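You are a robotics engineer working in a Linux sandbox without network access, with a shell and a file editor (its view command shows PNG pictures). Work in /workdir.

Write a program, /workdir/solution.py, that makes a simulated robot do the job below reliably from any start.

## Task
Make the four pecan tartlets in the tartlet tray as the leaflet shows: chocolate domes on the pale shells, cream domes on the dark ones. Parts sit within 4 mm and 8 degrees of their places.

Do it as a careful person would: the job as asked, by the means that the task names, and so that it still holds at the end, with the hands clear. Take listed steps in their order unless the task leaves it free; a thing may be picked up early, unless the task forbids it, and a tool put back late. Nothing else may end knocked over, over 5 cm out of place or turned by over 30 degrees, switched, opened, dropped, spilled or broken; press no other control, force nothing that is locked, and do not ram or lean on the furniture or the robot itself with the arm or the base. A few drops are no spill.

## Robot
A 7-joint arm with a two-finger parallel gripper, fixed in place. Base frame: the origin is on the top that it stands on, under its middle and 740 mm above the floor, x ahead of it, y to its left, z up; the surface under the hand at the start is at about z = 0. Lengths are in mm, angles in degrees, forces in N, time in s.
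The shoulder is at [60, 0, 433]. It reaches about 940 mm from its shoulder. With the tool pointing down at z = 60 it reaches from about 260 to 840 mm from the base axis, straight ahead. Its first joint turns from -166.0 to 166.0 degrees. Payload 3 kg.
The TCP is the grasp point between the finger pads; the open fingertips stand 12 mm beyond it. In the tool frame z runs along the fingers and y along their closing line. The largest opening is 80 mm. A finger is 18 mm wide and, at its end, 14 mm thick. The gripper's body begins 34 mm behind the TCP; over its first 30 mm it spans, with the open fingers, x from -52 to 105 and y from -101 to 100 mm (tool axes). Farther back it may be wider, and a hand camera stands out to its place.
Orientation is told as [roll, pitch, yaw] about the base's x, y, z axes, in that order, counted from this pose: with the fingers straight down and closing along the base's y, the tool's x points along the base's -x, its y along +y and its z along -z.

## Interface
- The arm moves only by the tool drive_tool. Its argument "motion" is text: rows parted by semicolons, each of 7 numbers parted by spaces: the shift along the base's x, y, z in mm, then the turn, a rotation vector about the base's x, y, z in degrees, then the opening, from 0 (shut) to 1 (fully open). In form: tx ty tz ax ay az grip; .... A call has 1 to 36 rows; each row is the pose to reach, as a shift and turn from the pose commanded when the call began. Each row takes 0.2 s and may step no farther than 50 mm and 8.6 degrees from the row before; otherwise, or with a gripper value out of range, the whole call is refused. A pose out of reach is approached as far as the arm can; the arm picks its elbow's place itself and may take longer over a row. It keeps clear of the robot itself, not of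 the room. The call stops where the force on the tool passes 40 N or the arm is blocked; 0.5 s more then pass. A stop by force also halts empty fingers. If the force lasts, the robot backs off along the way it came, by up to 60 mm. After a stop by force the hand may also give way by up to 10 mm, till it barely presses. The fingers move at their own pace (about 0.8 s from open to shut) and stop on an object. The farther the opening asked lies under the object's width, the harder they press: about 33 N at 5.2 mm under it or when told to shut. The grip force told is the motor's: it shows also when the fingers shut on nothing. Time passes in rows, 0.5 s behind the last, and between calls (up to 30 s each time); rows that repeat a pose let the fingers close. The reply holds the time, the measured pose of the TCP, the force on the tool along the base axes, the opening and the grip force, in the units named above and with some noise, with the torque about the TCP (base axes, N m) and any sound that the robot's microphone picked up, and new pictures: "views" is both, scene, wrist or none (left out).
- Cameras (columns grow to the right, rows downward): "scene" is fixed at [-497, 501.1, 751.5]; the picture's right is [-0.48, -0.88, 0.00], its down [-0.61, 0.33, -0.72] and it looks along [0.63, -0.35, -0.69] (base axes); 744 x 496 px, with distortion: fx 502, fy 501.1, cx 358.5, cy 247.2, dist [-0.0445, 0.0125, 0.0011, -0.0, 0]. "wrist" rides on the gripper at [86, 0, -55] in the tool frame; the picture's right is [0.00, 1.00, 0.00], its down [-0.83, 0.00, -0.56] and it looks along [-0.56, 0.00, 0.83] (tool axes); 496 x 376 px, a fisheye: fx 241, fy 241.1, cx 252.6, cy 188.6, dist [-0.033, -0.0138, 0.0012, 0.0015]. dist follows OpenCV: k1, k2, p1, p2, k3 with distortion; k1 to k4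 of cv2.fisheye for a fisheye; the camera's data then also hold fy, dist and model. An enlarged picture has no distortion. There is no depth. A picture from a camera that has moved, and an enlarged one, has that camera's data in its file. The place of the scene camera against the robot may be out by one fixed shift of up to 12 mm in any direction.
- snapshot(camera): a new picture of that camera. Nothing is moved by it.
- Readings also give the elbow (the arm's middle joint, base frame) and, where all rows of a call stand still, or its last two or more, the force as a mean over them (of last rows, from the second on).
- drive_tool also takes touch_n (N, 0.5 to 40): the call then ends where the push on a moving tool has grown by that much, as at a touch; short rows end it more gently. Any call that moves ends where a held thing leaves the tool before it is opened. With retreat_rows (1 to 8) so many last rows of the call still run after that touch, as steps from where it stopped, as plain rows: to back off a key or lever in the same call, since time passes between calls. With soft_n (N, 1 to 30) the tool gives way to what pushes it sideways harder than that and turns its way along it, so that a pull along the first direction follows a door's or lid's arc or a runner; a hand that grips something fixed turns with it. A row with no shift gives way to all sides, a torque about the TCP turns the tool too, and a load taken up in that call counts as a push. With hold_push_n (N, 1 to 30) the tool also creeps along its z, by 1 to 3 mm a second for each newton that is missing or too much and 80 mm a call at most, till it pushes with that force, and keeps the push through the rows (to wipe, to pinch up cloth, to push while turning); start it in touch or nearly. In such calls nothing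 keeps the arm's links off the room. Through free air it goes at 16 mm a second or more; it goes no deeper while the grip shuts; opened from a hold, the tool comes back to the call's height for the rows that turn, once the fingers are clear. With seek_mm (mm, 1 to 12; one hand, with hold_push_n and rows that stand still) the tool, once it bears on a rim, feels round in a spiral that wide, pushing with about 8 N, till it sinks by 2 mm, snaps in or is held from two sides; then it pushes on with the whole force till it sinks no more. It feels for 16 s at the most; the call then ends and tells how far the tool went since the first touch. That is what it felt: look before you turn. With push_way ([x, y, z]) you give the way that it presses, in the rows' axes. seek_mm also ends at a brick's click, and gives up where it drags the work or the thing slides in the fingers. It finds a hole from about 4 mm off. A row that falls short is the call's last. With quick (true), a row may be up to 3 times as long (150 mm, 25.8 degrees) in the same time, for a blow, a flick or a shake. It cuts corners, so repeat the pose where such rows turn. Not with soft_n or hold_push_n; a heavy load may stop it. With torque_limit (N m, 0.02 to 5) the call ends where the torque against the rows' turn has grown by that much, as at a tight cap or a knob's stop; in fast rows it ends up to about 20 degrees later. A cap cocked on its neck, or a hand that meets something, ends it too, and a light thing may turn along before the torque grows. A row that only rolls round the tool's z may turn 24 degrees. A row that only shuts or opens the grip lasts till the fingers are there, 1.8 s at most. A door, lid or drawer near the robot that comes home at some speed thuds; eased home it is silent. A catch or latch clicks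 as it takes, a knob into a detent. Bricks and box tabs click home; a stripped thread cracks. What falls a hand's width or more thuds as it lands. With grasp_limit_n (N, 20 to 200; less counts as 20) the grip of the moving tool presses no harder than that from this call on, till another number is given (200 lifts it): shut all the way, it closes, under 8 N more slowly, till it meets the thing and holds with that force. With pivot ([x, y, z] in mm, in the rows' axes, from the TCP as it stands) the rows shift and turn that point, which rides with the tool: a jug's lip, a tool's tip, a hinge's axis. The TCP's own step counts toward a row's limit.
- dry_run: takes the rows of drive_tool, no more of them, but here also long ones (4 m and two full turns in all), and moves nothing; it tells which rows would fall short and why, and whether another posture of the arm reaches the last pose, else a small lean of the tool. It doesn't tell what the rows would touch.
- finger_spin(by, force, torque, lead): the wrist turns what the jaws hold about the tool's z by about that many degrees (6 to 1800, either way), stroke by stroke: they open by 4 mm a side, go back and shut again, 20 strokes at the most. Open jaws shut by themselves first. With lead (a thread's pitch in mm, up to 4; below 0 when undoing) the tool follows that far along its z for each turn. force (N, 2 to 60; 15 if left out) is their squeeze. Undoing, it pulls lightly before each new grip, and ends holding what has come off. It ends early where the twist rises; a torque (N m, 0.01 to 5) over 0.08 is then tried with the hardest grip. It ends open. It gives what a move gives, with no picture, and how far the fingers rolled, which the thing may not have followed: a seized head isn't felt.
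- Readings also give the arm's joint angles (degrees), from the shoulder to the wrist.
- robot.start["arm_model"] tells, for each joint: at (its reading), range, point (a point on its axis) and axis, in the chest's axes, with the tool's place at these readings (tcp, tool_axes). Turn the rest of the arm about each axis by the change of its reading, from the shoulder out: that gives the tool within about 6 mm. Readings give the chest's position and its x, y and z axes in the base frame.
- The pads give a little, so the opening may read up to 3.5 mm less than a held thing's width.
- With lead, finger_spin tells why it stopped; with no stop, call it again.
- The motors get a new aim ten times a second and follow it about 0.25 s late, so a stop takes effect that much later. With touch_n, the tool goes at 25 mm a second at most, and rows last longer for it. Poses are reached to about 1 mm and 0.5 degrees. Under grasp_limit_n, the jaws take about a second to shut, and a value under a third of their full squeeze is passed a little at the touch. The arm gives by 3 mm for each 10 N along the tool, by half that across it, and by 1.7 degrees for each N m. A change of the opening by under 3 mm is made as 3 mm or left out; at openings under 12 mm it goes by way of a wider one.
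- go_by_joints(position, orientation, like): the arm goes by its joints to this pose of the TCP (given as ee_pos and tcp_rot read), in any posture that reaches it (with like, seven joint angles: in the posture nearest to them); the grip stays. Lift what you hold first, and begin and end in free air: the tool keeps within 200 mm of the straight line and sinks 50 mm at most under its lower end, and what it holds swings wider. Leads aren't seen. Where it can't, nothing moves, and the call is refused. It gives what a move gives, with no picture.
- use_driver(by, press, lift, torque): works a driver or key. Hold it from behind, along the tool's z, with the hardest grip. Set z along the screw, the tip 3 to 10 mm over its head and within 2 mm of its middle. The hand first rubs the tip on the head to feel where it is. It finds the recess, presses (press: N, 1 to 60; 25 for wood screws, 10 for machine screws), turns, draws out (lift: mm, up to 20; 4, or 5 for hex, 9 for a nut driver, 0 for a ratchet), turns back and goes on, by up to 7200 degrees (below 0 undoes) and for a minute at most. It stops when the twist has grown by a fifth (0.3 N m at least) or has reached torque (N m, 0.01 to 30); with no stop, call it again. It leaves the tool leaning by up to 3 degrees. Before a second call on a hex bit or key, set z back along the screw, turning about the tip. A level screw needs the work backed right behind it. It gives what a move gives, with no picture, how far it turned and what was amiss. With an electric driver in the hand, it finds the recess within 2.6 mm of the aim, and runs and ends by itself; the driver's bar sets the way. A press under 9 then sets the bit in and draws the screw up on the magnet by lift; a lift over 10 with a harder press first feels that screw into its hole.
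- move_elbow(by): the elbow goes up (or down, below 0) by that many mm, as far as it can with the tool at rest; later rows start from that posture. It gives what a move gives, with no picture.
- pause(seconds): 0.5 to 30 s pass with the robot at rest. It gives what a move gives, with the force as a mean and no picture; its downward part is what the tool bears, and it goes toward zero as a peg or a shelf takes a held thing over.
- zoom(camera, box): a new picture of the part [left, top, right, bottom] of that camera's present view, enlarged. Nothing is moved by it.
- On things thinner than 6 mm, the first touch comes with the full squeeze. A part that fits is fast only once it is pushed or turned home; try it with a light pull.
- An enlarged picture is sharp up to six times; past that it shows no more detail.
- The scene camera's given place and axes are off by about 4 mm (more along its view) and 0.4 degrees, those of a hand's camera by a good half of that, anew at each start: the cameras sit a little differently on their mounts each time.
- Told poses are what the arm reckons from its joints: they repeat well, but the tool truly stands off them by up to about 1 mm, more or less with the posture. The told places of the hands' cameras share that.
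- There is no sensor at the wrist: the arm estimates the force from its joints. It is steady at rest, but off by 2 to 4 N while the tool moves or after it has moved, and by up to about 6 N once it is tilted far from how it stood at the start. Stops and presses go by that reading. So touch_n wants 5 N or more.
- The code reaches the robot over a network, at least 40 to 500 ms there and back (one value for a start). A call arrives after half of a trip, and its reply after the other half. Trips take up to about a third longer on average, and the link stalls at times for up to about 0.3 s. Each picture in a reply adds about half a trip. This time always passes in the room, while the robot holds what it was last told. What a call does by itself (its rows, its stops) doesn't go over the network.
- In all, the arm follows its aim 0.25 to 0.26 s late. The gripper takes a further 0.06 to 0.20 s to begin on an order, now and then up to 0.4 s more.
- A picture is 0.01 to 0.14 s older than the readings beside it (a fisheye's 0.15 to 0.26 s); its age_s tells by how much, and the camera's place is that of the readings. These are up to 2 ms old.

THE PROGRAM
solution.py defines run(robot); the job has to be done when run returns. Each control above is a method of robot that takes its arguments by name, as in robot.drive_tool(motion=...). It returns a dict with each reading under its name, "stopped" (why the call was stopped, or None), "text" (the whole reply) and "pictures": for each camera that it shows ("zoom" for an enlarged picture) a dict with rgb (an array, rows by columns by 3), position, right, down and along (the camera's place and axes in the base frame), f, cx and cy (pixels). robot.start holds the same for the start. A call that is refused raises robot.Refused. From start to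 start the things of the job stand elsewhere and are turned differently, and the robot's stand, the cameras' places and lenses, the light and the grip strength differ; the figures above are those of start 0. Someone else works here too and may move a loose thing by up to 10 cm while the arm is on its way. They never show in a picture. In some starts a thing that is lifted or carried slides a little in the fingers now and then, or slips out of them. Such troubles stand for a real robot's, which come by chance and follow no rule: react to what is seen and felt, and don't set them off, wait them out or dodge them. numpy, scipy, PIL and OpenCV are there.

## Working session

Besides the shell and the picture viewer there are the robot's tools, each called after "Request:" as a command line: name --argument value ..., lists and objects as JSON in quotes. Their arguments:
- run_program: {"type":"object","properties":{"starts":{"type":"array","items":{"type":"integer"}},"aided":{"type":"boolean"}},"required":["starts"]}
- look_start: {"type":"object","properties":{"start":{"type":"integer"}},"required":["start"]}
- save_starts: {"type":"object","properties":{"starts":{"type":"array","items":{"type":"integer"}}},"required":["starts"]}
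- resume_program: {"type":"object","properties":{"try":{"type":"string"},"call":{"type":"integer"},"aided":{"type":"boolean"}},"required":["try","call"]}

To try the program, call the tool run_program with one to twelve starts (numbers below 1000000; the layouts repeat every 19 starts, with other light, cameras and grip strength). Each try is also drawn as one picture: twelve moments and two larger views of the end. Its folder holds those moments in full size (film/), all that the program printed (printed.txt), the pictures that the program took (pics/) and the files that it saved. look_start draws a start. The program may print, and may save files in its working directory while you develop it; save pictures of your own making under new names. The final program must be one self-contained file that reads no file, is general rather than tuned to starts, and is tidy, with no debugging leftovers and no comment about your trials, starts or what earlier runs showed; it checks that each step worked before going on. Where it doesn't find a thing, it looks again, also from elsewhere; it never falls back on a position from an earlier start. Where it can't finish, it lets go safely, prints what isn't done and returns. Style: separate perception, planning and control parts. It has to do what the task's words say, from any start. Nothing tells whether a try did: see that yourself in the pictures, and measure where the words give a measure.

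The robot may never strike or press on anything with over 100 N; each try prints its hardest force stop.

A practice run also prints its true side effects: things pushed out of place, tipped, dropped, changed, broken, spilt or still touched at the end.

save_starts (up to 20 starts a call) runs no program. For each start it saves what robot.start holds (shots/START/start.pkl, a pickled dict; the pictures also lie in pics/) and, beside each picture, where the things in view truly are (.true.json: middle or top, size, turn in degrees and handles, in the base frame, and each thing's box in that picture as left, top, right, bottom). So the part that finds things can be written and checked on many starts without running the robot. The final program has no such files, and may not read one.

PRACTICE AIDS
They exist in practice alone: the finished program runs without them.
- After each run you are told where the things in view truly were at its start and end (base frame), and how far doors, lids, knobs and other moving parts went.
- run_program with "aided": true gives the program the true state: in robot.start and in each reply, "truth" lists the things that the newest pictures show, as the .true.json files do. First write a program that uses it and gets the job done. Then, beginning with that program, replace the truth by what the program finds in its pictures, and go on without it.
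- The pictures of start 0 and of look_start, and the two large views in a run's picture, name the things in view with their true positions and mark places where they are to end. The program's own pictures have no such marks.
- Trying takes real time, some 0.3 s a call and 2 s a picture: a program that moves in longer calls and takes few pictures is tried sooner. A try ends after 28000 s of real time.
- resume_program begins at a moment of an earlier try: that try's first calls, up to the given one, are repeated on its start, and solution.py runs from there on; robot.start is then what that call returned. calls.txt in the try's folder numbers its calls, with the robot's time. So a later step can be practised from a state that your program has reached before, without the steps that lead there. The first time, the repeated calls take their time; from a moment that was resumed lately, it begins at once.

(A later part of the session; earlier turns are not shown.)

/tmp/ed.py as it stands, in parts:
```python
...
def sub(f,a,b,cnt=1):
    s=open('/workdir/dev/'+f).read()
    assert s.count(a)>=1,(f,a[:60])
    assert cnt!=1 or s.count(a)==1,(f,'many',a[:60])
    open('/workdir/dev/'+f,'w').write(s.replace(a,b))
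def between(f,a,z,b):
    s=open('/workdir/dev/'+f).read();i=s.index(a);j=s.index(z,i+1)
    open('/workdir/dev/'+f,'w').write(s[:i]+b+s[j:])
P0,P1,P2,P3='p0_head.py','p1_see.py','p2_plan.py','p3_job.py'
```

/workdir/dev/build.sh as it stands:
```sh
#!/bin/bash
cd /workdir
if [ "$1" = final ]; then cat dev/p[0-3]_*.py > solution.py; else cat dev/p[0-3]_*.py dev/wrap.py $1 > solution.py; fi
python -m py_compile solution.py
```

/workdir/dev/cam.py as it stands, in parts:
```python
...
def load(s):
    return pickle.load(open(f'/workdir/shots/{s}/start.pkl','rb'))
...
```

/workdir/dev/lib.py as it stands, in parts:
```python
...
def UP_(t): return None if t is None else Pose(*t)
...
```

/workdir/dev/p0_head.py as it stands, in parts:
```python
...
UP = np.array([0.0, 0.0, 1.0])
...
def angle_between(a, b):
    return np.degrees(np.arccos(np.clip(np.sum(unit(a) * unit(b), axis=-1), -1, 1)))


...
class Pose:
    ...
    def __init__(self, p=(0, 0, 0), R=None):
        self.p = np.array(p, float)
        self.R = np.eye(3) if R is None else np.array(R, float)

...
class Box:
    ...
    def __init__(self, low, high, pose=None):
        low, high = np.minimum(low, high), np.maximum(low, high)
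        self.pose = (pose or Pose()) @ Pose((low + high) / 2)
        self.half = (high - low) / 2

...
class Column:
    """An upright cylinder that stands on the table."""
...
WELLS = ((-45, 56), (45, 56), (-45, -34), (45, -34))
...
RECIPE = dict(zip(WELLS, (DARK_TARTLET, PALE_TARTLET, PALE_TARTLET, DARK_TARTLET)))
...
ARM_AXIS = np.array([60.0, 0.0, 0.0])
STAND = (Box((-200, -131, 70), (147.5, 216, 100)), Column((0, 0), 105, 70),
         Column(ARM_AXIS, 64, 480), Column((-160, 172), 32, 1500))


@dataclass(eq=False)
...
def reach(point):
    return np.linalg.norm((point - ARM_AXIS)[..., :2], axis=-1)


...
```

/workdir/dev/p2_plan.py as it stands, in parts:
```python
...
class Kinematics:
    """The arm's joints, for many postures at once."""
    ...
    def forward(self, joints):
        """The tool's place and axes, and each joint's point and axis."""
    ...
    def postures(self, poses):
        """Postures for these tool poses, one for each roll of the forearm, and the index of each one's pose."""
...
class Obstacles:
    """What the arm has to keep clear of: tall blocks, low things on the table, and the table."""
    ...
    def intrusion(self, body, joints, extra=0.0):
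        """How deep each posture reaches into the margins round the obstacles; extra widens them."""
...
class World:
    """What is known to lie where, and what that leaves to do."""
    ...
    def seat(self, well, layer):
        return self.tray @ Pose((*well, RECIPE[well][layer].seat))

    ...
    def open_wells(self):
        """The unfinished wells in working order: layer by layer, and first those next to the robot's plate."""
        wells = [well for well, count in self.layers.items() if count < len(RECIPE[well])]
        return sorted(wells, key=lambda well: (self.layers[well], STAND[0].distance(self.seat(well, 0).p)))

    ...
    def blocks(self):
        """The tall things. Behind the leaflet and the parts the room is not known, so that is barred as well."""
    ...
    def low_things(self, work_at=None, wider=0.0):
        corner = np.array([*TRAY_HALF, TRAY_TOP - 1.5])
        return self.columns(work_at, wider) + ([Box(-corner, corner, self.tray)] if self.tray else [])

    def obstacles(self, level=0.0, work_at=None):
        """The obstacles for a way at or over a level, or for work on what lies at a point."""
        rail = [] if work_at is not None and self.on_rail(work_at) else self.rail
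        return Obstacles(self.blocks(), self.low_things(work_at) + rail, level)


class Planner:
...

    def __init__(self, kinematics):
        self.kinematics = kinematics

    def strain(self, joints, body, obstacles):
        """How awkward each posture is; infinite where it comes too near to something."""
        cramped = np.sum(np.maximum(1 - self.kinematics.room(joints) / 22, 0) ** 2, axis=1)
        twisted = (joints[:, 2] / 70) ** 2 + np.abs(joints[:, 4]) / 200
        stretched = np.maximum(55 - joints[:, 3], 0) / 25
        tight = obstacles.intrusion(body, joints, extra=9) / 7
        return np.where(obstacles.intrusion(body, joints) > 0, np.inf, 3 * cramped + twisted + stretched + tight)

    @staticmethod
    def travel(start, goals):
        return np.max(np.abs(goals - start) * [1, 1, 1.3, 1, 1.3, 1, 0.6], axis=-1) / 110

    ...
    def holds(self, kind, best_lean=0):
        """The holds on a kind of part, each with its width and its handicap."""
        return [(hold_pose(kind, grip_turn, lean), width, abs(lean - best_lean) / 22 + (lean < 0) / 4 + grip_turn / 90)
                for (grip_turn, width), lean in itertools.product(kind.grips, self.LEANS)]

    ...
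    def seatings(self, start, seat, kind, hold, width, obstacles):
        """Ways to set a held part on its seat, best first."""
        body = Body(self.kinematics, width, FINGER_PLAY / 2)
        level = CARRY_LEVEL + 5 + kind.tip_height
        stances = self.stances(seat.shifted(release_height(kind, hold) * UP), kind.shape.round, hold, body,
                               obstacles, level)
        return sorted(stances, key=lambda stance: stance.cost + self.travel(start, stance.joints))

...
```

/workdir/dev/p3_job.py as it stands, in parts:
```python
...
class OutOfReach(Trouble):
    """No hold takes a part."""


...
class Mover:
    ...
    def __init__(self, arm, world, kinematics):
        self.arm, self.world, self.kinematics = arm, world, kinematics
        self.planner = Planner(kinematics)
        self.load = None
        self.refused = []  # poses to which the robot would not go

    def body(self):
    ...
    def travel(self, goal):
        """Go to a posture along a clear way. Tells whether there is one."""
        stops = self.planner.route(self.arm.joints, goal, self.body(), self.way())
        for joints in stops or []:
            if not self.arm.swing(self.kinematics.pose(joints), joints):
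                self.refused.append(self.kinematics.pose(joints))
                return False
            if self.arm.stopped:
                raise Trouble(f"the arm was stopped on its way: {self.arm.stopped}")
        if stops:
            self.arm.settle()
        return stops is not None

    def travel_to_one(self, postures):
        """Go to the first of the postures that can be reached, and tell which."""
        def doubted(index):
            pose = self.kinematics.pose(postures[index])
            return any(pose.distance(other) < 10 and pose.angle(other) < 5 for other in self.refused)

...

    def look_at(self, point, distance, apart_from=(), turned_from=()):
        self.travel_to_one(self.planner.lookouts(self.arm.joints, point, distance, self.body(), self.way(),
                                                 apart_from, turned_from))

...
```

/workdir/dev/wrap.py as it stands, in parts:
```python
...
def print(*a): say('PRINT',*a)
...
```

```bash
cd /workdir; sed -n 330,640p dev/p3_job.py; cat dev/wrap.py; cat dev/tr.sh dev/ed.py
```

```text
            z = next((level for level in levels if abs(level - fit.pose.p[2]) < 3), fit.pose.p[2])
            part.pose = upright([*fit.pose.p[:2], z], fit.pose.yaw)

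    def inspect(self, well, part):
        """Look down on a part that should be the next layer of a well, and count it if it sits there.

        What seems amiss is looked at from a second side as well.
        """
        views = []
        for _ in range(2):
            self.mover.look_at(part.middle, 190, apart_from=[self.eyes.tool(view) for view in views])
            self.check_tray()
            views.append(self.eyes.of_part(part))
            views[-1].play /= 5
            fit = self.fit(part, views, shift=3, tilt=6)
            fault = self.world.fault(well, replace(part, pose=fit.pose))
            if max(fit.latest, fit.support) > 0.5 and not fault:
                self.world.count_in(well, part)
                return
        if max(fit.latest, fit.support) <= 0.5:
            self.world.loose.remove(part)
            self.search_near(part.middle)
            raise Trouble(f"a {part.kind.name} is not on its seat")
        part.pose = fit.pose
        raise Trouble(f"a {part.kind.name} {fault}")


class Handler:
    """Takes parts and sets them down."""

    TIPPING_LEAN = -80

    def __init__(self, mover, scout):
        self.mover, self.scout = mover, scout
        self.arm, self.eyes, self.world, self.planner = mover.arm, scout.eyes, scout.world, mover.planner

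    def grasps(self, part, targets):
        """Ways to take a part, for the first of the targets that any hold allows."""
        obstacles = self.world.obstacles(work_at=part.middle)
        for target in targets:
            grasps = self.planner.grasps(self.arm.joints, part, obstacles, target, self.world.obstacles(work_at=target.p))
            if grasps:
                return grasps
        raise OutOfReach(f"found no way to take a {part.kind.name}")

    def pick(self, part, targets):
        """Take a part in a hold with which it can be set down on one of the targets."""
        name = part.kind.name
        self.mover.look_at(part.middle, 170, turned_from=part.setbacks)
        self.scout.note_parts([self.eyes.wide()], part.middle, 180)
        if part not in self.world.loose:
            raise Trouble(f"a {name} is not where it was seen")
        views = [self.eyes.of_part(part)]
        self.scout.locate(part, views)
        for _ in range(3):
            planned, grasps = copy.copy(part), self.grasps(part, targets)
            grasp = grasps[self.mover.travel_to_one([grasp.joints for grasp in grasps])]
            views.append(self.eyes.of_part(part))
            self.scout.locate(part, views)
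            if planned.pose.distance(part.pose) < 5 and planned.pose.angle(part.pose) < 6:
                break
        else:
            raise Trouble(f"the views of a {name} do not agree")
        self.arm.opening = grasp.width + FINGER_PLAY
        goal, over = planned.pose @ grasp.hold, (part.kind.shape.height - part.kind.tip_height + 7) * UP
        if self.arm.slide(goal.shifted(part.middle - planned.middle + over)) > 3:
            raise Trouble(f"could not come at a {name}")
        self.scout.locate(part, views + [self.eyes.of_part(part)])
        if self.arm.slide(goal.shifted(part.middle - planned.middle), speed=25, feeling=True) > 2.5:
            raise Trouble(f"the fingers met something at a {name}")
        if self.arm.stopped:
            self.arm.slide(self.arm.pose.shifted(0.8 * UP))
        if not self.arm.grip(grasp.width):
            self.arm.let_go()
            raise Trouble(f"the fingers missed a {name}")
        pose = self.arm.pose.inverse() @ part.pose
        self.mover.load = Load(part, pose.shifted([0, -pose.apply(part.kind.hold_height * UP)[1], 0]), grasp.width)
        self.world.loose.remove(part)
        if part.pose.tilt < 1 and part.pose.p[2] <= BOARD_TOP:
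            self.world.vacated.append(part.pose)
        self.mover.rise()
        self.watch_load()

    def watch_load(self):
        """See that the part is still in the fingers, and how it sits there now."""
        load = self.mover.load
        view = self.eyes.of_part(Part(load.part.kind, self.arm.pose @ load.pose))
        tool = self.eyes.tool(view)
        fit = fit_load(view, load.part.kind.shape, tool @ load.pose, tool)
        felt = np.array_equal(self.arm.last_felt, self.arm.pose.p)
        if fit.support > (0.5 if felt else 0.7) and (felt or fit.pose.distance(tool @ load.pose) < 5):
            load.pose = tool.inverse() @ fit.pose
        elif not felt:
            self.unload(self.world.fallen(Pose(self.arm.last_felt, (tool @ load.pose).R)))
            raise Trouble(f"a {load.part.kind.name} slipped out of the fingers")

    def unload(self, pose):
        part, self.mover.load = self.mover.load.part, None
        part.pose = pose
        self.world.loose.append(part)

    def release_pose(self, target):
        """The tool's pose, near the present one, that has the load over the target."""
        kind, hold = self.mover.load.part.kind, self.mover.load.hold
        yaw = (target.inverse() @ self.arm.pose @ hold.inverse()).yaw
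        return target @ upright(release_height(kind, hold) * UP, yaw if kind.shape.round else 180 * round(yaw / 180)) @ hold

    def seatings(self, target):
        """Ways to set the load on a target; if none has it level, those that leave it tilted."""
        load = self.mover.load
        for slack in (180,) if load.part.face_down else (6, 30):
            load.slack = slack
            seatings = self.planner.seatings(self.arm.joints, target, load.part.kind, load.hold, load.width,
                                             self.world.obstacles(work_at=target.p))
            if seatings:
                break
        return seatings

    def carry(self, target):
        """Bring the load over a target. Tells whether its hold allows that."""
        for _ in range(3):
            seatings = self.seatings(target)
            if not seatings:
                return False
            self.mover.travel_to_one([seating.joints for seating in seatings])
            planned = self.release_pose(target)
            self.watch_load()
            if planned.distance(self.release_pose(target)) < 6 and planned.angle(self.release_pose(target)) < 7:
                break
        return True

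    def set_down(self, target, leeway=4.0):
        """Lower the load on the target below it and let go."""
        goal = self.release_pose(target)
        self.arm.slide(Pose([*goal.p[:2], max(self.arm.pose.p[2], goal.p[2])], goal.R), speed=40)
        if self.arm.slide(goal, speed=20, feeling=True) > leeway:
            self.mover.rise()
            raise Trouble(f"a {self.mover.load.part.kind.name} met something over its place")
        pose = self.arm.pose @ self.mover.load.pose
        self.arm.let_go()
        self.unload(upright([*pose.p[:2], target.p[2]], pose.yaw))
        self.mover.withdraw()

    def set_aside(self):
        """Put the load down on a spare place; one that is face down is turned past its edge, so that it topples."""
        load = self.mover.load
        places, upright_in_hand = self.world.spare_places(load.part.kind), load.up
        if load.part.face_down:
            load.up = tool_axes(0, self.TIPPING_LEAN).T @ UP
            if self.set_down_on_one([place.shifted(height * UP) for height in (14, 22, 30, 38) for place in places]):
                load.part.pose, load.part.face_down = self.world.fallen(load.part.pose), False
                self.scout.search_near(load.part.middle)
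                return
            load.up = upright_in_hand
        if not self.set_down_on_one(places):
            raise Trouble(f"found no place for a {load.part.kind.name}")

    def set_down_on_one(self, places):
        place = next((place for place in places if self.carry(place)), None)
        if place:
            self.set_down(place, leeway=10)
        return place is not None

    def draw_tray_back(self):
        """Slide a tray that someone has pushed out of reach a little way towards where it stood."""
        way, self.world.tray_home = self.world.tray_home - self.world.tray.p, None
        middle = self.world.tray.apply([*np.mean(WELLS, axis=0), TRAY_TOP])
        presses = self.planner.presses(self.arm.joints, middle, self.world.obstacles())
        goal = Pose(middle) @ presses[self.mover.travel_to_one([press.joints for press in presses])].hold
        self.arm.set_fingers(0)
        self.arm.slide(goal, speed=25, feeling=True)
        if not self.arm.stopped:
            self.arm.wipe(unit(way) * min(np.linalg.norm(way), 42))
        self.arm.slide(self.arm.pose.shifted(55 * UP), speed=40)
        self.arm.set_fingers(FULLY_OPEN)
        self.scout.find_tray_again()


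class Job:
    """Works through the leaflet, and goes over a step again where it did not work out."""

    TRIES_PER_LAYER = 9

    def __init__(self, robot):
        self.arm, self.world = Arm(robot), World()
        self.eyes = Eyes(robot, self.arm, self.world)
        self.mover = Mover(self.arm, self.world, Kinematics(robot.start))
        self.scout = Scout(self.mover, self.eyes, self.world)
        self.handler = Handler(self.mover, self.scout)
        self.tries = dict.fromkeys(itertools.product(WELLS, range(len(DARK_TARTLET))), 0)

    def next_well(self):
        wells = [well for well in self.world.open_wells() if self.tries[well, self.world.layers[well]] < self.TRIES_PER_LAYER]
        return wells[0] if wells else None

    def bring(self, well, part):
        """Bring a part onto the next seat of a well, by way of a spare place if one hold cannot do that."""
        layer = self.world.layers[well]
        if not self.mover.load:
            self.make_reachable(well, part.kind)
            self.handler.pick(part, [self.world.seat(well, layer), *self.world.spare_places(part.kind)])
        if part.face_down or not self.handler.carry(self.world.seat(well, layer)):
            self.handler.set_aside()
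            return False
        self.scout.check_tray()
        self.handler.set_down(self.world.seat(well, layer))
        return True

    def make_reachable(self, well, kind):
        seat = self.world.seat(well, self.world.layers[well])
        if not self.mover.planner.can_seat(self.arm.joints, seat, kind, self.world.obstacles(work_at=seat.p)):
            if self.world.tray_home is not None and np.linalg.norm(self.world.tray_home - self.world.tray.p) > 15:
                self.handler.draw_tray_back()
            raise OutOfReach(f"the seat of a {kind.name} is out of reach")

    def add_layer(self, well, part):
        """A part that sits in its well a little amiss and cannot be taken again is left as it is."""
        in_well = not self.mover.load and self.world.well_at(part.middle) == well
        try:
            if in_well and not self.world.fault(well, part) or self.bring(well, part):
                self.scout.inspect(well, part)
        except OutOfReach:
            if not in_well or part.face_down or part.pose.distance(self.world.seat(well, self.world.layers[well])) > 8:
                raise
            print(f"not put right: a {part.kind.name} {self.world.fault(well, part)}")
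            self.world.count_in(well, part)

    def recover(self, part):
        """Get clear after a step has failed, and find the part again."""
        part.setbacks.append(self.arm.pose)
        if self.mover.load:
            self.handler.watch_load()
            return
        self.mover.withdraw()
        if part not in self.world.loose or not self.world.stack_at(part.middle):
            self.scout.search_near(part.middle)

    def attempt(self, step, *arguments):
        try:
            step(*arguments)
        except (Trouble, self.arm.robot.Refused) as trouble:
            print(trouble)
            return False
        return True

    def build(self):
        while well := self.next_well():
            kind = RECIPE[well][self.world.layers[well]]
            self.tries[well, self.world.layers[well]] += 1
            load = self.mover.load
            part = load.part if load else self.world.choose(well)
            if part is None:
                self.attempt(self.scout.survey_again)
            elif part.kind is not kind:
                self.attempt(self.handler.set_aside)
            elif not self.attempt(self.add_layer, well, part) and not self.attempt(self.recover, part):
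                self.attempt(self.recover, part)

    def audit(self):
        """Look once more at the top of each tartlet; what is amiss counts as loose again."""
        for well in WELLS:
            if self.world.layers[well]:
                part = self.world.stack(well)[-1]
                self.world.layers[well] -= 1
                self.world.loose.append(part)
                self.attempt(self.scout.inspect, well, part)

    def leave(self):
        """Let go of everything and take the hand clear."""
        if self.mover.load and not self.attempt(self.handler.set_aside) and self.mover.load:
            self.arm.slide(self.arm.pose.shifted(-CARRY_LEVEL * UP), speed=15, feeling=True)
            self.mover.load = None
        self.mover.withdraw()
        if self.world.tray:
            self.mover.look_at(self.world.tray.p, 380)

    def work(self):
        if self.attempt(self.scout.first_survey):
            any(self.attempt(self.scout.calibrate) for _ in range(3))
            for _ in range(3):
                self.build()
                self.audit()
                if not self.next_well():
                    break
        self.attempt(self.leave)
        for well, count in self.world.layers.items():
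            if count < len(RECIPE[well]):
                print(f"not done at the well {well}:", ", ".join(kind.name for kind in RECIPE[well][count:]))


def run(robot):
    Job(robot).work()


# ---- dev logging ----
import pickle, time, traceback
_NAMES={'plain tartlet shell':PALE_SHELL,'cocoa tartlet shell':DARK_SHELL,'pecan filling disc':FILLING,'bourbon cream dome':CREAM_DOME,'chocolate dome':CHOCOLATE_DOME,'pecan half':PECAN}
LOG=[];LINES=[];STATE={}
np.set_printoptions(precision=1,suppress=True,linewidth=200)
def say(*a): LINES.append('[%d] '%STATE['r'].n+' '.join(str(x) for x in a))
def _P(p): return None if p is None else (p.p.copy(),p.R.copy())
def _B(B): return [(_P(b.pose),b.half) if isinstance(b,Box) else (b.centre,b.radius,b.top) for b in B]
class _R:
    def __init__(s,r): s.r=r;s.start=r.start;s.Refused=r.Refused;s.n=0;s.truth=None;s.clock=0
    def __getattr__(s,k):
        f=getattr(s.r,k)
        def g(**kw):
            s.n+=1
            try: r=f(**kw)
            except s.r.Refused as e:
                say('REFUSED',k,str(e)[:30],np.round(kw.get('position',0)),np.round(kw.get('like',0)));LOG.append(dict(t='refused',n=s.n,kw=kw,joints=STATE['job'].arm.joints));raise
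            if r.get('truth'): s.truth=r['truth']
            s.clock=r.get('clock',s.clock)
            if r.get('stopped'): say('STOP',k,r['stopped'][:75],r.get('ee_pos'),r.get('wrist_force'),r.get('grip_force'))
            extra=[l for l in r['text'].split('\n') if any(w in l for w in('sound','out of reach','heard','thud','crack'))]
            if extra: say('TEXT',' | '.join(extra)[:260])
            if k=='go_by_joints' and np.abs(np.subtract(r['joint angles'],kw['like']))[[1,3,4,5,6]].max()>14: say('LIKE',np.round(kw['like']),r['joint angles'])
            LOG.append(dict(t='call',n=s.n,k=k,kw=kw,r={a:b for a,b in r.items() if a not in('pictures','truth')}))
            return r
        return g
_view0=Eyes._view
def _view(self,picture,things):
    v=_view0(self,picture,things);point=None;r=STATE['r'];v.n=r.n;v.truth=r.truth;J=STATE['job'];L=J.mover.load
    LOG.append(dict(t='view',n=r.n,pic={k:x for k,x in picture.items() if k!='rgb'},mount=_P(self.mount),tool=_P(self.tool(v)),width=self.arm.width,point=point,blocks=_B(v.blocks),truth=r.truth,joints=self.arm.joints,table=J.scout.table,
        tray=_P(J.world.tray),leaflet=_P(J.world.leaflet),layers=dict(J.world.layers),loose=[(p.kind.name,_P(p.pose)) for p in J.world.loose],load=L and (L.part.kind.name,_P(L.pose)),
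        stack=[f.name for f in traceback.extract_stack()[-6:-1]]))
    return v
Eyes._view=_view
_fit0=fit_part
_fl0=fit_load
def fit_load(view,shape,guess,tool): return _note(_fl0(view,shape,guess,tool),'watch_load',[view],shape,guess,(),{})
def fit_part(views,shape,guess,*a,**kw):
    f=_fit0(views,shape,guess,*a,**kw);st=[x.name for x in traceback.extract_stack()]
    return f if st[-2]=='fit_load' else _note(f,st[-3] if st[-2]=='fit' else st[-2],views,shape,guess,a,kw)
def _note(f,who,views,shape,guess,a,kw):
    kind=[k for k in KINDS if k.shape.points is shape.points][0]
    mid=f.pose.apply(shape.height/2*UP);T=[t for t in views[-1].truth or [] if _NAMES.get(t['name']) is kind]
    t=min(T,key=lambda t:np.linalg.norm(t['centre']-mid),default=None)
    if t and np.linalg.norm(t['centre']-mid)>25: t=None
    W=STATE['job'].world;x=()
    if who=='inspect':
        w=W.well_at(mid) or (0,0);x=('off',W.tray.local(mid)-[*w,kind.seat+shape.height/2],'yaw %.1f'%((f.pose.yaw-W.tray.yaw+90)%180-90) if not shape.round else '',kind.name,w)
    say(who,len(views),'sup %.2f/%.2f'%(f.support,f.latest),'at',f.pose.p,'tilt %.1f'%f.pose.tilt,'d %.1f/%.1f'%(guess.distance(f.pose),guess.angle(f.pose)),*(('err',mid-t['centre'],'T',t.get('tilt'),'dyaw %.1f'%((f.pose.yaw-t['yaw']+90)%180-90) if not shape.round else '') if t else ()),*x,'F%.1f'%STATE['job'].arm.squeeze if who=='watch_load' else '')
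    LOG.append(dict(t='fit',who=who,views=[v.n for v in views],guess=_P(guess),pose=_P(f.pose),support=f.support,latest=f.latest,truth=t,kind=[kind.name],edge=shape.edge,args=(a,kw)))
    return f
_fp0=fit_pose
def fit_pose(views,shape,guess,*a,**kw):
    f=_fp0(views,shape,guess,*a,**kw)
    if shape is TRAY and traceback.extract_stack()[-2].name=='check_tray': say('tray sup %.2f share %.2f'%(f.support,f.share),f.pose.p,'%.1f'%f.pose.yaw)
    return f
def _after(cls,name,fn):
    f0=getattr(cls,name)
    def f(self,*a,**kw):
        r=f0(self,*a,**kw);fn(self,r,*a);return r
    f.__name__=name;setattr(cls,name,f)
def _g(s,r,w):
    o=[];
    for e in LOG[::-1]:
        if e['t']!='call' or e['k']!='drive_tool' or e['kw']['motion'].count(';')!=1: break
        ask=float(e['kw']['motion'].split()[-1])*80
        if ask<w+1: o.append('%.1f>%.1f/%.1f'%(ask,e['r']['gripper_width'],e['r']['grip_force']))
    say('GRIP',r,*o[::-1])
_after(Arm,'grip',_g)
_after(Planner,'grasps',lambda s,r,q,part,*a: say('== grasps',part.kind.name,np.round(part.pose.p),len(r),*((np.int32(r[0].joints),'lean %.0f'%angle_between(r[0].hold.R[:,2],-UP),'w',r[0].width,'cost %.1f'%r[0].cost) if r else ())))
_after(Planner,'seatings',lambda s,r,q,seat,*a: traceback.extract_stack()[-4].name=='carry' and say('seatings',seat.p,len(r),*((np.int32(r[0].joints),'cost %.1f'%r[0].cost) if r else ())))
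_after(Planner,'route',lambda s,r,a,b,*x: r is None and say('NO ROUTE',np.round(a),np.round(b)))
_after(Scout,'calibrate',lambda s,r: say('MOUNT',np.round(Pose().step_to(s.eyes.mount),2).tolist()))
_after(Scout,'first_survey',lambda s,r: say('SURVEY tray',s.world.tray.p,'%.1f'%s.world.tray.yaw,'mount',s.eyes.mount.p,'loose',len(s.world.loose)))
_print=print
def print(*a): say('PRINT',*a)
def _verdict():
    TT=[e['truth'] for e in LOG if e['t']=='view' and e['truth']][::-1]
    if not TT: return ''
    t=next(t for T in TT for t in T if t['name']=='tartlet tray');F=upright([*t['centre'][:2],0],t['yaw']);o=[]
    for L in range(4):
        x=[]
        for w in WELLS:
            k=RECIPE[w][L];c=F.apply([*w,k.seat+k.shape.height/2])
            t=next((t for T in TT for t in T if _NAMES.get(t['name']) is k and np.linalg.norm(t['centre']-c)<20),None)
            x.append('-' if t is None else '%.1f'%np.linalg.norm(t['centre']-c)+('t%d'%t['tilt'] if (t.get('tilt') or 0)>1 else '')+('y%d'%abs((t['yaw']-F.yaw+90)%180-90) if k is PECAN else ''))
        o.append(' '.join(x))
    return 'TRUE '+' | '.join(o)
def run(robot):
    t0=time.time();r=STATE['r']=_R(robot);job=STATE['job']=Job(r)
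    try: job.work()
    except Exception: _print(traceback.format_exc()[-900:])
    finally:
        open('log.txt','w').write('\n'.join(LINES)+'\n');pickle.dump(LOG,open('log.pkl','wb'))
        try: _print(_verdict())
        except Exception as e: _print('no verdict',repr(e)[:80])
        _print('calls',r.n,'real %.0f cpu %.0f'%(time.time()-t0,time.process_time()),'layers',list(job.world.layers.values()),'troubles',sum('PRINT' in l for l in LINES))
#!/bin/bash
# troubles of runs, repeated lines folded
for d in /workdir/runs/$1*; do echo "## $(basename $d)"; grep -E "PRINT|STOP|NO ROUTE|LIKE|TEXT" $d/log.txt | grep -vE "drive_tool stopped in row [12]: the held thing left.* [1-9][0-9]*\.[0-9]$" | sed -E 's/the commanded pose is now.*(\[[^]]*\] \[[^]]*\] [0-9.]+)$/\1/' | cut -c1-${2:-140} | awk '{k=$0; sub(/^\[[0-9]+\] /,"",k); if(k==p){n++} else {if(n)printf " (+%d)",n; if(NR>1)printf "\n"; printf "%s",$0; n=0}; p=k} END{if(n)printf " (+%d)",n; printf "\n"}' | head -${3:-14}; done
import re
def sub(f,a,b,cnt=1):
    s=open('/workdir/dev/'+f).read()
    assert s.count(a)>=1,(f,a[:60])
    assert cnt!=1 or s.count(a)==1,(f,'many',a[:60])
    open('/workdir/dev/'+f,'w').write(s.replace(a,b))
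def between(f,a,z,b):
    s=open('/workdir/dev/'+f).read();i=s.index(a);j=s.index(z,i+1)
    open('/workdir/dev/'+f,'w').write(s[:i]+b+s[j:])
P0,P1,P2,P3='p0_head.py','p1_see.py','p2_plan.py','p3_job.py'
```

```bash
cd /workdir; dev/build.sh; dev/tr.sh 029 150 12; cat dev/lib.py; cat dev/t_ref2.py; cat dev/t_spot.py
```

```text
## 029_start10
[79] PRINT a pale shell is not where it was seen
## 029_start11
[225] PRINT a filling disc is not where it was seen
[344] STOP drive_tool stopped in row 7: the force on the tool changed by as much as was asked; th [392.7, -160.1, 19.4] [0.4, 1.9, 2.0] 0.2
[344] PRINT the fingers met something at a cream dome
[416] PRINT a chocolate dome sits 3.6 mm and 2 degrees off its place
[452] PRINT a chocolate dome is not where it was seen
[508] PRINT a chocolate dome sits 3.1 mm and 1 degrees off its place
[545] PRINT a cream dome is not where it was seen (+1)
[580] LIKE [ 30.  32.   0. 157.   0.  -8.  97.] [28.6, 32.1, 5.3, 156.2, 18.8, -9.0, 81.1]
[730] LIKE [  2.  32.  -1. 157.  -0.  -9. -25.] [3.7, 32.6, -7.4, 156.2, -23.1, -8.9, -6.6]
## 029_start12
[61] STOP drive_tool stopped in row 5: the held thing left the tool; [394.8, 322.6, 60.9] [0.2, -1.0, -1.4] 0.1
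[63] PRINT a pale shell slipped out of the fingers
[619] PRINT a pecan half sits 5.2 mm and 5 degrees off its place
## 029_start13

## 029_start14
[163] LIKE [ 60.  31.  -8. 158.  22.  -8.  85.] [60.1, 31.6, -5.1, 156.4, 35.8, -7.7, 73.2]
[323] LIKE [  -2.   31.    0.  159.    0.   -9. -161.] [-0.6, 30.9, -4.9, 158.4, -14.8, -9.8, -149.0]
[362] PRINT a cream dome slipped out of the fingers
[505] LIKE [ -3.  31.   0. 158.  -0. -10.   4.] [-4.8, 31.8, 8.1, 157.3, 26.2, -9.7, -17.8]
[634] STOP drive_tool stopped in row 4: the force on the tool passed its limit at 40 N (the readi [15.3, -260.7, 29.0] [-1.4, 0.9, 1.1] 0.0
[634] PRINT the fingers met something at a pecan half
[649] STOP drive_tool stopped in row 5: the force on the tool passed its limit at 40 N (the readi [15.3, -262.1, 28.9] [-1.5, 1.7, -1.8] 0.0
[649] PRINT the fingers met something at a pecan half
## 029_start16
[44] PRINT a pale shell is not where it was seen
[112] STOP go_by_joints the held thing left the tool; [205.9, 314.6, 68.3] [0.5, -0.5, 1.2] 0.1
[117] PRINT a dark shell slipped out of the fingers
[225] STOP drive_tool stopped in row 7: the held thing left the tool; [433.5, 656.2, 64.2] [1.8, 0.6, 1.2] 0.2
[227] PRINT a pale shell slipped out of the fingers
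[286] STOP drive_tool stopped in row 6: the held thing left the tool; [431.1, 161.9, 63.6] [1.6, -1.4, -0.7] 0.0
[288] PRINT a filling disc slipped out of the fingers
[523] PRINT found no way for the arm (+8)
[809] PRINT not done at the well (45, -34): cream dome, pecan half
## 029_start17
[193] PRINT a filling disc slipped out of the fingers
[391] PRINT found no way for the arm
[396] LIKE [  16.   37.   -3.  145. -141.  -11. -149.] [14.6, 38.1, 2.7, 142.3, -157.8, -10.7, -128.4]
[412] PRINT found no way for the arm (+1)
[434] LIKE [  16.   37.   -2.  145. -142.  -11. -147.] [14.1, 38.1, 3.3, 142.1, -159.2, -10.9, -126.7]
[450] PRINT found no way for the arm (+1)
[472] LIKE [  16.   37.   -3.  145. -141.  -11. -148.] [14.6, 38.0, 1.4, 142.7, -153.0, -11.1, -134.1]
[487] PRINT found no way for the arm (+1)
[509] LIKE [  16.   37.   -2.  145. -141.  -11. -148.] [14.3, 38.0, 2.5, 142.4, -156.4, -11.1, -130.4]
[525] PRINT found no way for the arm (+1)
[590] PRINT a chocolate dome is not where it was seen (+8)
[756] PRINT not done at the well (45, 56): chocolate dome, pecan half
## 029_start18
[421] LIKE [ -33.   31.    8.  159.   -0.   -9. -103.] [-32.4, 31.4, 3.2, 158.3, -17.7, -8.9, -88.5]
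import sys,glob,os,pickle,json,time
_src=''.join(open(f).read() for f in sorted(glob.glob('/workdir/dev/p[0-3]_*.py')))
exec(compile(_src,'sol','exec'),globals())
NAMES={'plain tartlet shell':PALE_SHELL,'cocoa tartlet shell':DARK_SHELL,'pecan filling disc':FILLING,'bourbon cream dome':CREAM_DOME,'chocolate dome':CHOCOLATE_DOME,'pecan half':PECAN}
np.set_printoptions(precision=1,suppress=True,linewidth=200)
def toolpose(r): return Pose(r['ee_pos'],turn('xyz',r['tcp_rot'])@TOOL_DOWN)
def alltruth(replies):
    T=[]
    for r in replies:
        for t in r.get('truth',[]):
            if not any(a['name']==t['name'] and np.linalg.norm(np.subtract(a['centre'],t['centre']))<5 for a in T): T.append(t)
    return T
def UP_(t): return None if t is None else Pose(*t)
class Run:
    def __init__(s,d):
        s.d=glob.glob('/workdir/runs/'+d+'*')[0] if not os.path.isdir(d) else d
        s.log=pickle.load(open(s.d+'/log.pkl','rb'));s.V={e['n']:e for e in s.log if e['t']=='view'};s.fits=[e for e in s.log if e['t']=='fit']
    def rgb(s,n): return cv2.imread(sorted([f for f in glob.glob(s.d+'/pics/*.png') if '/000_' not in f],key=lambda f:int(os.path.basename(f).split('_')[0]))[list(s.V).index(n)-len(s.V)])[...,::-1]
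    def world(s,n):
        e=s.V[n];w=World();w.tray=UP_(e['tray']);w.leaflet=UP_(e['leaflet']);w.layers=dict(zip(RECIPE,e['layers'].values()));K={k.name:k for k in KINDS}
        w.loose=[Part(K[k],UP_(p)) for k,p in e['loose']];return w
    def view(s,n):
        e=s.V[n];w=s.world(n);rgb=s.rgb(n)
        v=View(dict(e['pic'],rgb=rgb),UP_(e['mount']),hand_blocks(UP_(e['tool']),e['width'])+w.blocks()+(w.low_things(e['point'],2) if e['point'] is not None else []))
        if 'blocks' in e: v.blocks=[Box(-b[1],b[1],UP_(b[0])) if len(b)==2 else Column(*b) for b in e['blocks']]
        v.rgb=rgb;v.n=n;v.tool=UP_(e['tool']);v.e=e;return v
def overlay(v,shape,pose,span=1.5,size=330,label=''):
    k=size/v.rgb.shape[1];im=cv2.resize(v.rgb,None,fx=k,fy=k,interpolation=cv2.INTER_AREA if k<1 else cv2.INTER_CUBIC).copy()
    e=Edges(v,shape,pose,span)
    if e.count:
        ok=(np.abs(e.offsets(pose))<0.3+2*e.blur)&(e.strength>0.2)
        for p,f,o in zip(v.project(pose.apply(e.points)),e.found,ok):
            cv2.circle(im,tuple(np.int32((p+.5)*k*8)),7,(0,255,0) if o else (255,0,255),-1,cv2.LINE_AA,3)
    cv2.putText(im,'%d %s'%(v.n,label),(3,13),0,0.42,(255,0,0),1)
    out=np.zeros((size,size,3),np.uint8);out[:im.shape[0],:im.shape[1]]=im[:size,:size];return out
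def sheet(ims,cols=4,out='/tmp/a.png'):
    ims=list(ims);ims+=[0*ims[0]]*(-len(ims)%cols)
    cv2.imwrite(out,np.vstack([np.hstack(ims[i:i+cols]) for i in range(0,len(ims),cols)])[...,::-1])
from lib import *
start=pickle.load(open(glob.glob('/workdir/shots/*/start.pkl')[0],'rb'));K=Kinematics(start);B=Body(K,80)
ok,bad=pickle.load(open('/tmp/ref.pkl','rb'))
O=np.array([a for q,a in ok]);X=np.array([q for q,t in bad]);n=len(B.radii)
print(np.int32(np.c_[B.in_tool,B.radii[:-7]][[-14+7,-15+7,-18+7,-20+7,-21+7,-31+7]]).tolist())
def dist(Q,blk,sel): 
    d=(blk.distance(B.centres(Q))-B.radii)[:,sel];return d.min(1)
for name,sel in (('hand',slice(12,n-7)),('hand-wrist',slice(12,n-10))):
  res=[]
  for cx in (0,20,40,60):
    for top in (100,120,140,170,200,240,480):
        blk=Column((cx,0),64+60-cx,top);o,x=dist(O,blk,sel),dist(X,blk,sel);t=np.sort(x)[-1]
        res.append(((o<=t).sum(),(o<=np.sort(x)[-3]).sum(),cx,top,np.int32(np.sort(x)).tolist(),np.int32(np.sort(o)[:6]).tolist()))
  print(name);[print(r) for r in sorted(res)[:4]]
"""blob detector against the truth in all wide views of runs"""
from lib import *
import collections
src=open('/workdir/dev/p1_see.py').read();code=src[src.index('def find_spots'):src.index('def find_parts')]
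code=code.replace("        if min(misfits) < 25:","        DBG.append((place,colour,radius,np.array(misfits)))\n        if min(misfits) < 25:");DBG=[];exec(code)
rows=[];fakes=[]
for d in sorted(sum([glob.glob('/workdir/runs/%s_*'%a) for a in sys.argv[1:]],[])):
    R=Run(d);seen=set()
    for n,e in R.V.items():
        who=e['stack'][-2]
        if who not in('pick','search_near') or 'of_part' in e['stack'] or not e['truth']: continue
        v=R.view(n);W=R.world(n);c=v.on_plane(v.centre,0);DBG.clear();find_spots(v,e['table'],c,260);used=set()
        for t in e['truth']:
            k=NAMES.get(t['name']);p=np.array(t['centre'])
            if k is None: continue
            j=[i for i,s in enumerate(DBG) if np.linalg.norm((s[0]-p)[:2])<22];used|=set(j)
            if W.on_tray(p) or np.abs(p-c)[:2].max()>190 or not v.sees(p+42*circle(8)).all(): continue
            rows.append((d[-11:],n,k.name,v.camera.distance(Pose(p)),angle_between(v.camera.p-p,UP),DBG[j[0]][1:] if j else None))
        fakes+=[(d[-11:],n,np.int32(s[0]),*s[1:]) for i,s in enumerate(DBG) if i not in used and s[3].min()<25 and not W.on_tray(s[0]) and not any(np.linalg.norm((p[0]-s[0])[:2])<25 and k=='pecan half' for k,p in e['loose'])]
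pickle.dump((rows,fakes),open('/tmp/spots.pkl','wb'))
for i,k in enumerate(KINDS):
    r=[x for x in rows if x[2]==k.name];g=[x[5] for x in r if x[5]]
    C=np.array([[*x[0],x[1]] for x in g]);m=np.array([x[2][i] for x in g])
    print(k.name,len(r),'no peak',len(r)-len(g),'>25:',(m>25).sum(),'wrong',sum(x[2].argmin()!=i for x in g),'mean',np.round(C.mean(0),2).tolist(),'sd',np.round(C.std(0),3).tolist(),'m90 %.0f'%np.percentile(m,90))
print('fakes',len(fakes),collections.Counter(KINDS[f[5].argmin()].name for f in fakes))
```

```bash
cd /workdir/dev; cat t_ref.py; cat x_ref.py; ls /tmp/ref.pkl; python t_ref2.py; cat ../runs/030_*/printed.txt | cut -c1-250 | head -50
```

```text
from lib import *
start=pickle.load(open(glob.glob('/workdir/shots/*/start.pkl')[0],'rb'));K=Kinematics(start);B=Body(K,80)
ok=[];bad=[]
for d in glob.glob('/workdir/runs/0[23][790]_*/log.pkl'):
    if '020_' in d: continue
    for e in pickle.load(open(d,'rb')):
        if e['t']=='refused': bad.append((np.array(e['kw']['like']),e.get('dry','')))
        elif e['t']=='call' and e['k']=='go_by_joints' and reach(np.array(e['kw']['position']))<260: ok.append((np.array(e['kw']['like']),np.array(e['r']['joint angles'])))
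n=len(B.radii)
def feats(q):
    c=B.centres(q[None])[0];p=K.pose(q);dp=STAND[0].distance(c)-B.radii;dc=STAND[2].distance(c)-B.radii
    return p,dp,dc
print(len(ok),len(bad))
for q,t in bad:
    p,dp,dc=feats(q);print(np.int32(q),np.int32(p.p),'lean %.0f'%angle_between(p.R[:,2],-UP),'plate %.0f'%dp.min(),np.int32(B.in_tool[dp.argmin()]) if dp.argmin()<n-7 else dp.argmin()-n,'col %.0f'%dc.min(),dc.argmin()-n,t[33:75])
print('accepted, tightest')
for key in (1,2):
  for q,a in sorted(ok,key=lambda x:feats(x[1])[key].min())[:6]:
    p,dp,dc=feats(a);print(np.int32(a),np.int32(p.p),'lean %.0f'%angle_between(p.R[:,2],-UP),'plate %.0f'%dp.min(),np.int32(B.in_tool[dp.argmin()]) if dp.argmin()<n-7 else dp.argmin()-n,'col %.0f'%dc.min(),dc.argmin()-n)
pickle.dump((ok,bad),open('/tmp/ref.pkl','wb'));print(K.low,K.high)

def _work(self):
    S,M,A,W,H=self.scout,self.mover,self.arm,self.world,self.handler
    S.first_survey();rng=np.random.default_rng(0);texts=[];n=0;bad=0
    while n<90:
        seat=Pose((rng.uniform(182,215),rng.uniform(-40,180),rng.choice([26,44,7.5])));kind={26:CREAM_DOME,44:PECAN,7.5:PALE_SHELL}[seat.p[2]]
        lean=rng.choice([0,8,15,22,28,35,-32,-42]);hold=hold_pose(kind,0,lean);seat=upright(seat.p,rng.uniform(0,360))
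        st=M.planner.seatings(A.joints,seat,kind,hold,kind.grips[0][1],Obstacles(W.blocks(),[]))
        if not st: continue
        g=st[rng.integers(len(st))];n+=1;k=len(M.refused)
        try: M.travel(g.joints)
        except Trouble as t: _print(t);continue
        if len(M.refused)>k:
            step=A.pose.step_to(M.refused[-1]);bad+=1
            r=A.robot.dry_run(motion=' '.join('%.2f'%x for x in step)+' 1');texts.append(r['text']);LOG[-2]['dry']=r['text']
    _print('refused',bad,'of',n)
    for t in texts[:3]: _print(t[:420])
Job.work=_work
/tmp/ref.pkl
[[93, 8, -66, 17], [93, -8, -66, 17], [110, -21, -69, 2], [96, 0, -48, 2], [96, -21, -48, 2], [8, 89, -46, 14]]
hand
(np.int64(6), np.int64(0), 60, 200, [19, 23, 24, 26, 27, 28, 29, 29, 32, 35], [31, 31, 32, 33, 34, 34])
(np.int64(7), np.int64(0), 60, 240, [19, 23, 24, 26, 27, 28, 29, 29, 32, 35], [31, 31, 32, 33, 34, 34])
(np.int64(7), np.int64(0), 60, 480, [19, 23, 24, 26, 27, 28, 29, 29, 32, 35], [31, 31, 32, 33, 34, 34])
(np.int64(8), np.int64(2), 40, 170, [21, 22, 24, 26, 27, 28, 29, 30, 31, 35], [28, 29, 31, 31, 33, 34])
hand-wrist
(np.int64(6), np.int64(0), 60, 200, [19, 23, 24, 26, 27, 28, 29, 29, 32, 35], [31, 31, 32, 33, 34, 34])
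(np.int64(7), np.int64(0), 60, 240, [19, 23, 24, 26, 27, 28, 29, 29, 32, 35], [31, 31, 32, 33, 34, 34])
(np.int64(7), np.int64(0), 60, 480, [19, 23, 24, 26, 27, 28, 29, 29, 32, 35], [31, 31, 32, 33, 34, 34])
(np.int64(8), np.int64(2), 40, 170, [21, 22, 24, 26, 27, 28, 29, 30, 31, 35], [28, 29, 31, 31, 33, 34])
refused 10 of 90
would fall short: row 1 (row 1: the arm would meet the robot's body; short by 38.0 mm and 47.0 degrees; no clear posture reaches the last pose from here; it does with the tool turned by [-11.0, 7.0, 8.0] degrees about the base axes)
would fall short: row 1 (row 1: the arm would meet the robot's body; short by 17.0 mm and 5.0 degrees; no clear posture reaches the last pose from here; it does with the tool turned by [-6.0, 12.0, 7.0] degrees about the base axes)
would fall short: row 1 (row 1: the arm would meet the robot's body; short by 6.0 mm and 8.0 degrees; no clear posture reaches the last pose from here; it does with the tool turned by [-8.0, 12.0, 6.0] degrees about the base axes)
TRUE - - - - | - - - - | - - - - | - - - -
calls 554 real 249 cpu 24 layers [0, 0, 0, 0] troubles 0
```

```bash
cd /workdir/dev; ls ../shots | tr '\n' ' '; python - <<'E'
from ed import *
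sub(P0,'''         Column(ARM_AXIS, 64, 480), Column((-160, 172), 32, 1500))
''','''         Column(ARM_AXIS, 64, 480), Column((-160, 172), 32, 1500))
SELF_GUARD = Column(ARM_AXIS, 91, 200)  # where the robot will not take its hand
''')
sub(P2,'''        return Obstacles(self.blocks(), self.low_things(work_at) + rail, level)''','''        return Obstacles([*self.blocks(), SELF_GUARD], self.low_things(work_at) + rail, level)''')
E
cat > t_seat.py <<'E'
from lib import *
rows=[]
for d in sorted(glob.glob('/workdir/runs/02[3-9]_*/log.pkl')):
    log=pickle.load(open(d,'rb'));V=[e for e in log if e['t']=='view' and e.get('tray') is not None and e.get('leaflet') is not None]
    if V: rows.append((int(d.split('start')[1].split('/')[0])%19,V[0]))
start=pickle.load(open(glob.glob('/workdir/shots/*/start.pkl')[0],'rb'));K=Kinematics(start);PL=Planner(K);q0=np.array(start['joint angles'])
for s,e in sorted(dict(rows).items()):
    W=World();W.tray=UP_(e['tray']);W.leaflet=UP_(e['leaflet']);out=[]
    near=min(WELLS,key=lambda w:reach(W.seat(w,0).p))
    if reach(W.seat(near,0).p)>230: print(s,'far',np.int32(W.seat(near,0).p));continue
    for L in range(4):
        W.layers={w:L+(w!=near and W.open_wells()[0]!=near and False) for w in WELLS};k=RECIPE[near][L];seat=W.seat(near,L);o=[]
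        for guard in (0,1):
            ob=W.obstacles(work_at=seat.p)
            if not guard: ob.blocks=ob.blocks[:-1]
            r=[(min(x.cost for x in S),len(S),angle_between(h.R[:,2],-UP)) for h,w,_ in PL.holds(k) if (S:=PL.seatings(q0,seat,k,h,w,ob))]
            o.append('%d/%d c%.1f'%(len(r),sum(x[1] for x in r),min([x[0] for x in r],default=99)))
        out.append(' > '.join(o))
    print(s,np.int32(seat.p[:2]),'%.0f'%reach(seat.p),' | '.join(out))
E
python t_seat.py
```

```text
0 1 10 11 12 13 14 16 17 18 2 3 4 5 6 7 8 9 0 [201 159] 213 6/245 c0.9 > 6/245 c0.9 | 6/247 c0.8 > 6/247 c0.8 | 7/256 c0.5 > 7/256 c0.5 | 3/20 c0.8 > 3/20 c0.8
1 [271  -8] 212 9/1021 c0.9 > 9/980 c0.9 | 9/1029 c0.8 > 9/990 c0.8 | 9/1041 c0.5 > 9/1003 c0.5 | 18/173 c1.0 > 18/167 c1.0
2 far [273  87   7]
3 [195 100] 169 6/152 c1.2 > 6/144 c1.2 | 6/147 c1.1 > 6/129 c1.1 | 6/151 c0.9 > 6/133 c0.9 | 8/46 c1.5 > 7/43 c1.5
4 far [296 -27   7]
5 [205  83] 167 7/202 c1.2 > 7/177 c1.2 | 7/184 c1.1 > 7/168 c1.1 | 7/190 c0.9 > 7/174 c0.9 | 9/51 c1.4 > 7/42 c1.4
6 far [240 176   7]
7 [242 -20] 184 9/454 c1.0 > 9/451 c1.0 | 9/461 c0.9 > 9/452 c0.9 | 9/474 c0.7 > 9/459 c0.7 | 9/54 c1.0 > 8/49 c1.0
8 [237  96] 202 9/439 c0.9 > 9/437 c0.9 | 9/445 c0.8 > 9/444 c0.8 | 9/476 c0.5 > 9/474 c0.5 | 9/68 c1.0 > 9/68 c1.0
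9 [209 130] 198 7/252 c0.9 > 7/252 c0.9 | 7/261 c0.8 > 7/260 c0.8 | 7/267 c0.6 > 7/267 c0.6 | 9/52 c1.1 > 9/52 c1.1
10 far [ 394 -233    7]
11 [262  94] 224 9/940 c0.9 > 9/928 c0.9 | 9/994 c0.8 > 9/987 c0.8 | 9/1030 c0.5 > 9/1023 c0.5 | 18/177 c0.9 > 18/177 c0.9
12 [237 129] 220 9/474 c0.9 > 9/473 c0.9 | 9/477 c0.8 > 9/476 c0.8 | 9/516 c0.5 > 9/516 c0.5 | 9/73 c0.9 > 9/73 c0.9
13 far [290 -22   7]
14 [271   0] 211 9/1017 c0.9 > 9/974 c0.9 | 9/1025 c0.8 > 9/990 c0.8 | 9/1050 c0.5 > 9/1012 c0.5 | 18/170 c1.1 > 18/169 c1.1
16 [200  75] 160 6/154 c1.3 > 5/112 c1.3 | 6/152 c1.3 > 5/111 c1.3 | 7/160 c1.0 > 6/116 c1.0 | 7/44 c1.5 > 5/28 c1.5
17 [186  88] 154 5/87 c1.5 > 4/50 c1.5 | 5/87 c1.4 > 4/56 c1.4 | 5/89 c1.1 > 4/56 c1.1 | 8/41 c1.5 > 5/26 c1.5
18 far [309 -61   7]
```

```bash
cd /workdir/dev; python - <<'E'
from ed import *
sub(P2,'''    def __init__(self, kinematics):
        self.kinematics = kinematics

    def strain(''','''    def __init__(self, kinematics):
        self.kinematics = kinematics
        self.refused = []  # poses to which the robot would not go

    def doubt(self, joints):
        """How near each posture comes to a refused pose."""
        place, R, _, _ = self.kinematics.forward(joints)
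        unlike = [np.hypot(np.linalg.norm(place - pose.p, axis=1) / 60, np.linalg.norm(R - pose.R, axis=(1, 2)) / 0.5)
                  for pose in self.refused]
        return 1 - np.min([np.ones(len(joints)), *unlike], axis=0)

    def strain(''')
sub(P2,'''        return np.where(obstacles.intrusion(body, joints) > 0, np.inf, 3 * cramped + twisted + stretched + tight)''','''        strain = 3 * cramped + twisted + stretched + tight + 5 * self.doubt(joints)
        return np.where(obstacles.intrusion(body, joints) > 0, np.inf, strain)''')
sub(P3,'''        self.refused = []  # poses to which the robot would not go
''','')
sub(P3,"self.refused.append(","self.planner.refused.append(")
between(P3,'''        def doubted(index):''','''    def look_at(''','''        waiting = list(range(min(len(postures), 80)))
        for _ in waiting[:12]:
            index = waiting[np.argmin(self.planner.doubt(np.array(postures)[waiting]).round(1))]
            if self.travel(postures[index]):
                return index
            waiting.remove(index)
        raise OutOfReach("found no way for the arm")

''')
sub(P3,'''    """No hold takes a part."""''','''    """The arm cannot get there."""''')
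sub(P3,'''            self.mover.travel_to_one([seating.joints for seating in seatings])
''','''            try:
                self.mover.travel_to_one([seating.joints for seating in seatings])
            except OutOfReach:
                return False
''')
E
python t_spot.py 029 027; python - <<'E'
import pickle,numpy as np
rows,fakes=pickle.load(open('/tmp/spots.pkl','rb'))
for r in rows:
    if r[2]=='chocolate dome' and (r[5] is None or r[5][2].argmin()!=4 or r[5][2][4]>9): print(r[0],r[1],int(r[3]),int(r[4]),r[5] and (np.round(r[5][0],2),r[5][1].round(1),np.round(r[5][2][[1,4,5]])))
print()
for f in fakes[:40]: print(f[0],f[1],f[2],np.round(f[3],2),f[4].round(1),f[5].argmin(),int(f[5].min()))
E
```

```text
pale shell 52 no peak 1 >25: 0 wrong 0 mean [-0.63, 0.8, 0.1, 29.79] sd [0.106, 0.034, 0.005, 0.539] m90 4
dark shell 47 no peak 0 >25: 0 wrong 0 mean [-1.3, 0.4, -0.09, 28.87] sd [0.106, 0.03, 0.004, 0.71] m90 1
filling disc 137 no peak 1 >25: 0 wrong 1 mean [-0.49, 0.94, 0.07, 24.21] sd [0.103, 0.129, 0.029, 0.536] m90 4
cream dome 47 no peak 0 >25: 0 wrong 0 mean [0.16, 0.2, 0.05, 19.63] sd [0.074, 0.013, 0.004, 0.97] m90 2
chocolate dome 53 no peak 0 >25: 0 wrong 4 mean [-1.03, 0.16, -0.08, 17.51] sd [0.1, 0.051, 0.014, 2.45] m90 12
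pecan half 142 no peak 0 >25: 0 wrong 0 mean [-1.07, 0.72, -0.13, 11.66] sd [0.113, 0.052, 0.009, 0.751] m90 3
fakes 14 Counter({'chocolate dome': 10, 'cream dome': 4})
/027_start0 408 175 3 (array([-1.14,  0.23, -0.1 ]), np.float32(14.1), array([44., 10., 14.]))
/027_start8 448 171 3 (array([-1.1 ,  0.22, -0.1 ]), np.float32(14.0), array([45., 10., 14.]))
/027_start9 391 171 2 (array([-1.06,  0.2 , -0.1 ]), np.float32(14.1), array([45.,  9., 14.]))
029_start10 82 341 26 (array([-0.96,  0.15, -0.07]), np.float32(14.0), array([49.,  9., 20.]))
029_start11 349 306 14 (array([-1.17,  0.17, -0.09]), np.float32(12.2), array([58., 15., 14.]))
029_start17 599 300 3 (array([-1.07,  0.2 , -0.09]), np.float32(14.0), array([45.,  9., 16.]))
029_start17 605 301 4 (array([-1.07,  0.2 , -0.09]), np.float32(12.8), array([53., 13., 13.]))
029_start17 614 171 7 (array([-1.12,  0.22, -0.1 ]), np.float32(12.6), array([53., 14., 12.]))
029_start17 617 301 4 (array([-1.09,  0.22, -0.1 ]), np.float32(12.6), array([53., 14., 12.]))
029_start17 629 301 4 (array([-1.11,  0.22, -0.09]), np.float32(12.6), array([53., 14., 12.]))
029_start17 638 172 6 (array([-1.11,  0.2 , -0.09]), np.float32(14.0), array([45.,  9., 15.]))
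029_start17 641 302 5 (array([-1.07,  0.21, -0.09]), np.float32(12.8), array([53., 13., 13.]))

/027_start3 271 [-134  511   15] [-0.61 -0.07 -0.03] 13.4 4 23
/027_start3 454 [ 192 -527   15] [-0.85 -0.13 -0.02] 20.6 4 16
029_start11 352 [ 290 -523   15] [-0.78 -0.12 -0.02] 15.6 4 20
029_start11 548 [-105  842   15] [0.19 0.4  0.06] 24.0 3 7
029_start11 551 [ 41 820  15] [-0.8  -0.05 -0.01] 24.1 4 14
029_start11 551 [-103  852   15] [0.05 0.41 0.06] 24.7 3 8
029_start11 555 [ 45 807  15] [-0.91 -0.14 -0.03] 14.0 4 24
029_start11 555 [ 89 807  15] [-0.86 -0.13 -0.03] 14.0 4 24
029_start11 555 [-109  844   15] [0.24 0.42 0.07] 22.0 3 6
029_start13 511 [ -45 -485   15] [ 0.15  0.18 -0.01] 17.0 3 6
029_start17 605 [ 293 -544   15] [-0.85 -0.04 -0.01] 20.0 4 11
029_start17 617 [ 309 -563   15] [-0.81 -0.03 -0.01] 16.1 4 15
029_start17 629 [ 309 -565   15] [-0.81 -0.03 -0.01] 16.1 4 14
029_start17 641 [ 298 -550   15] [-0.86 -0.04 -0.02] 21.3 4 10
```

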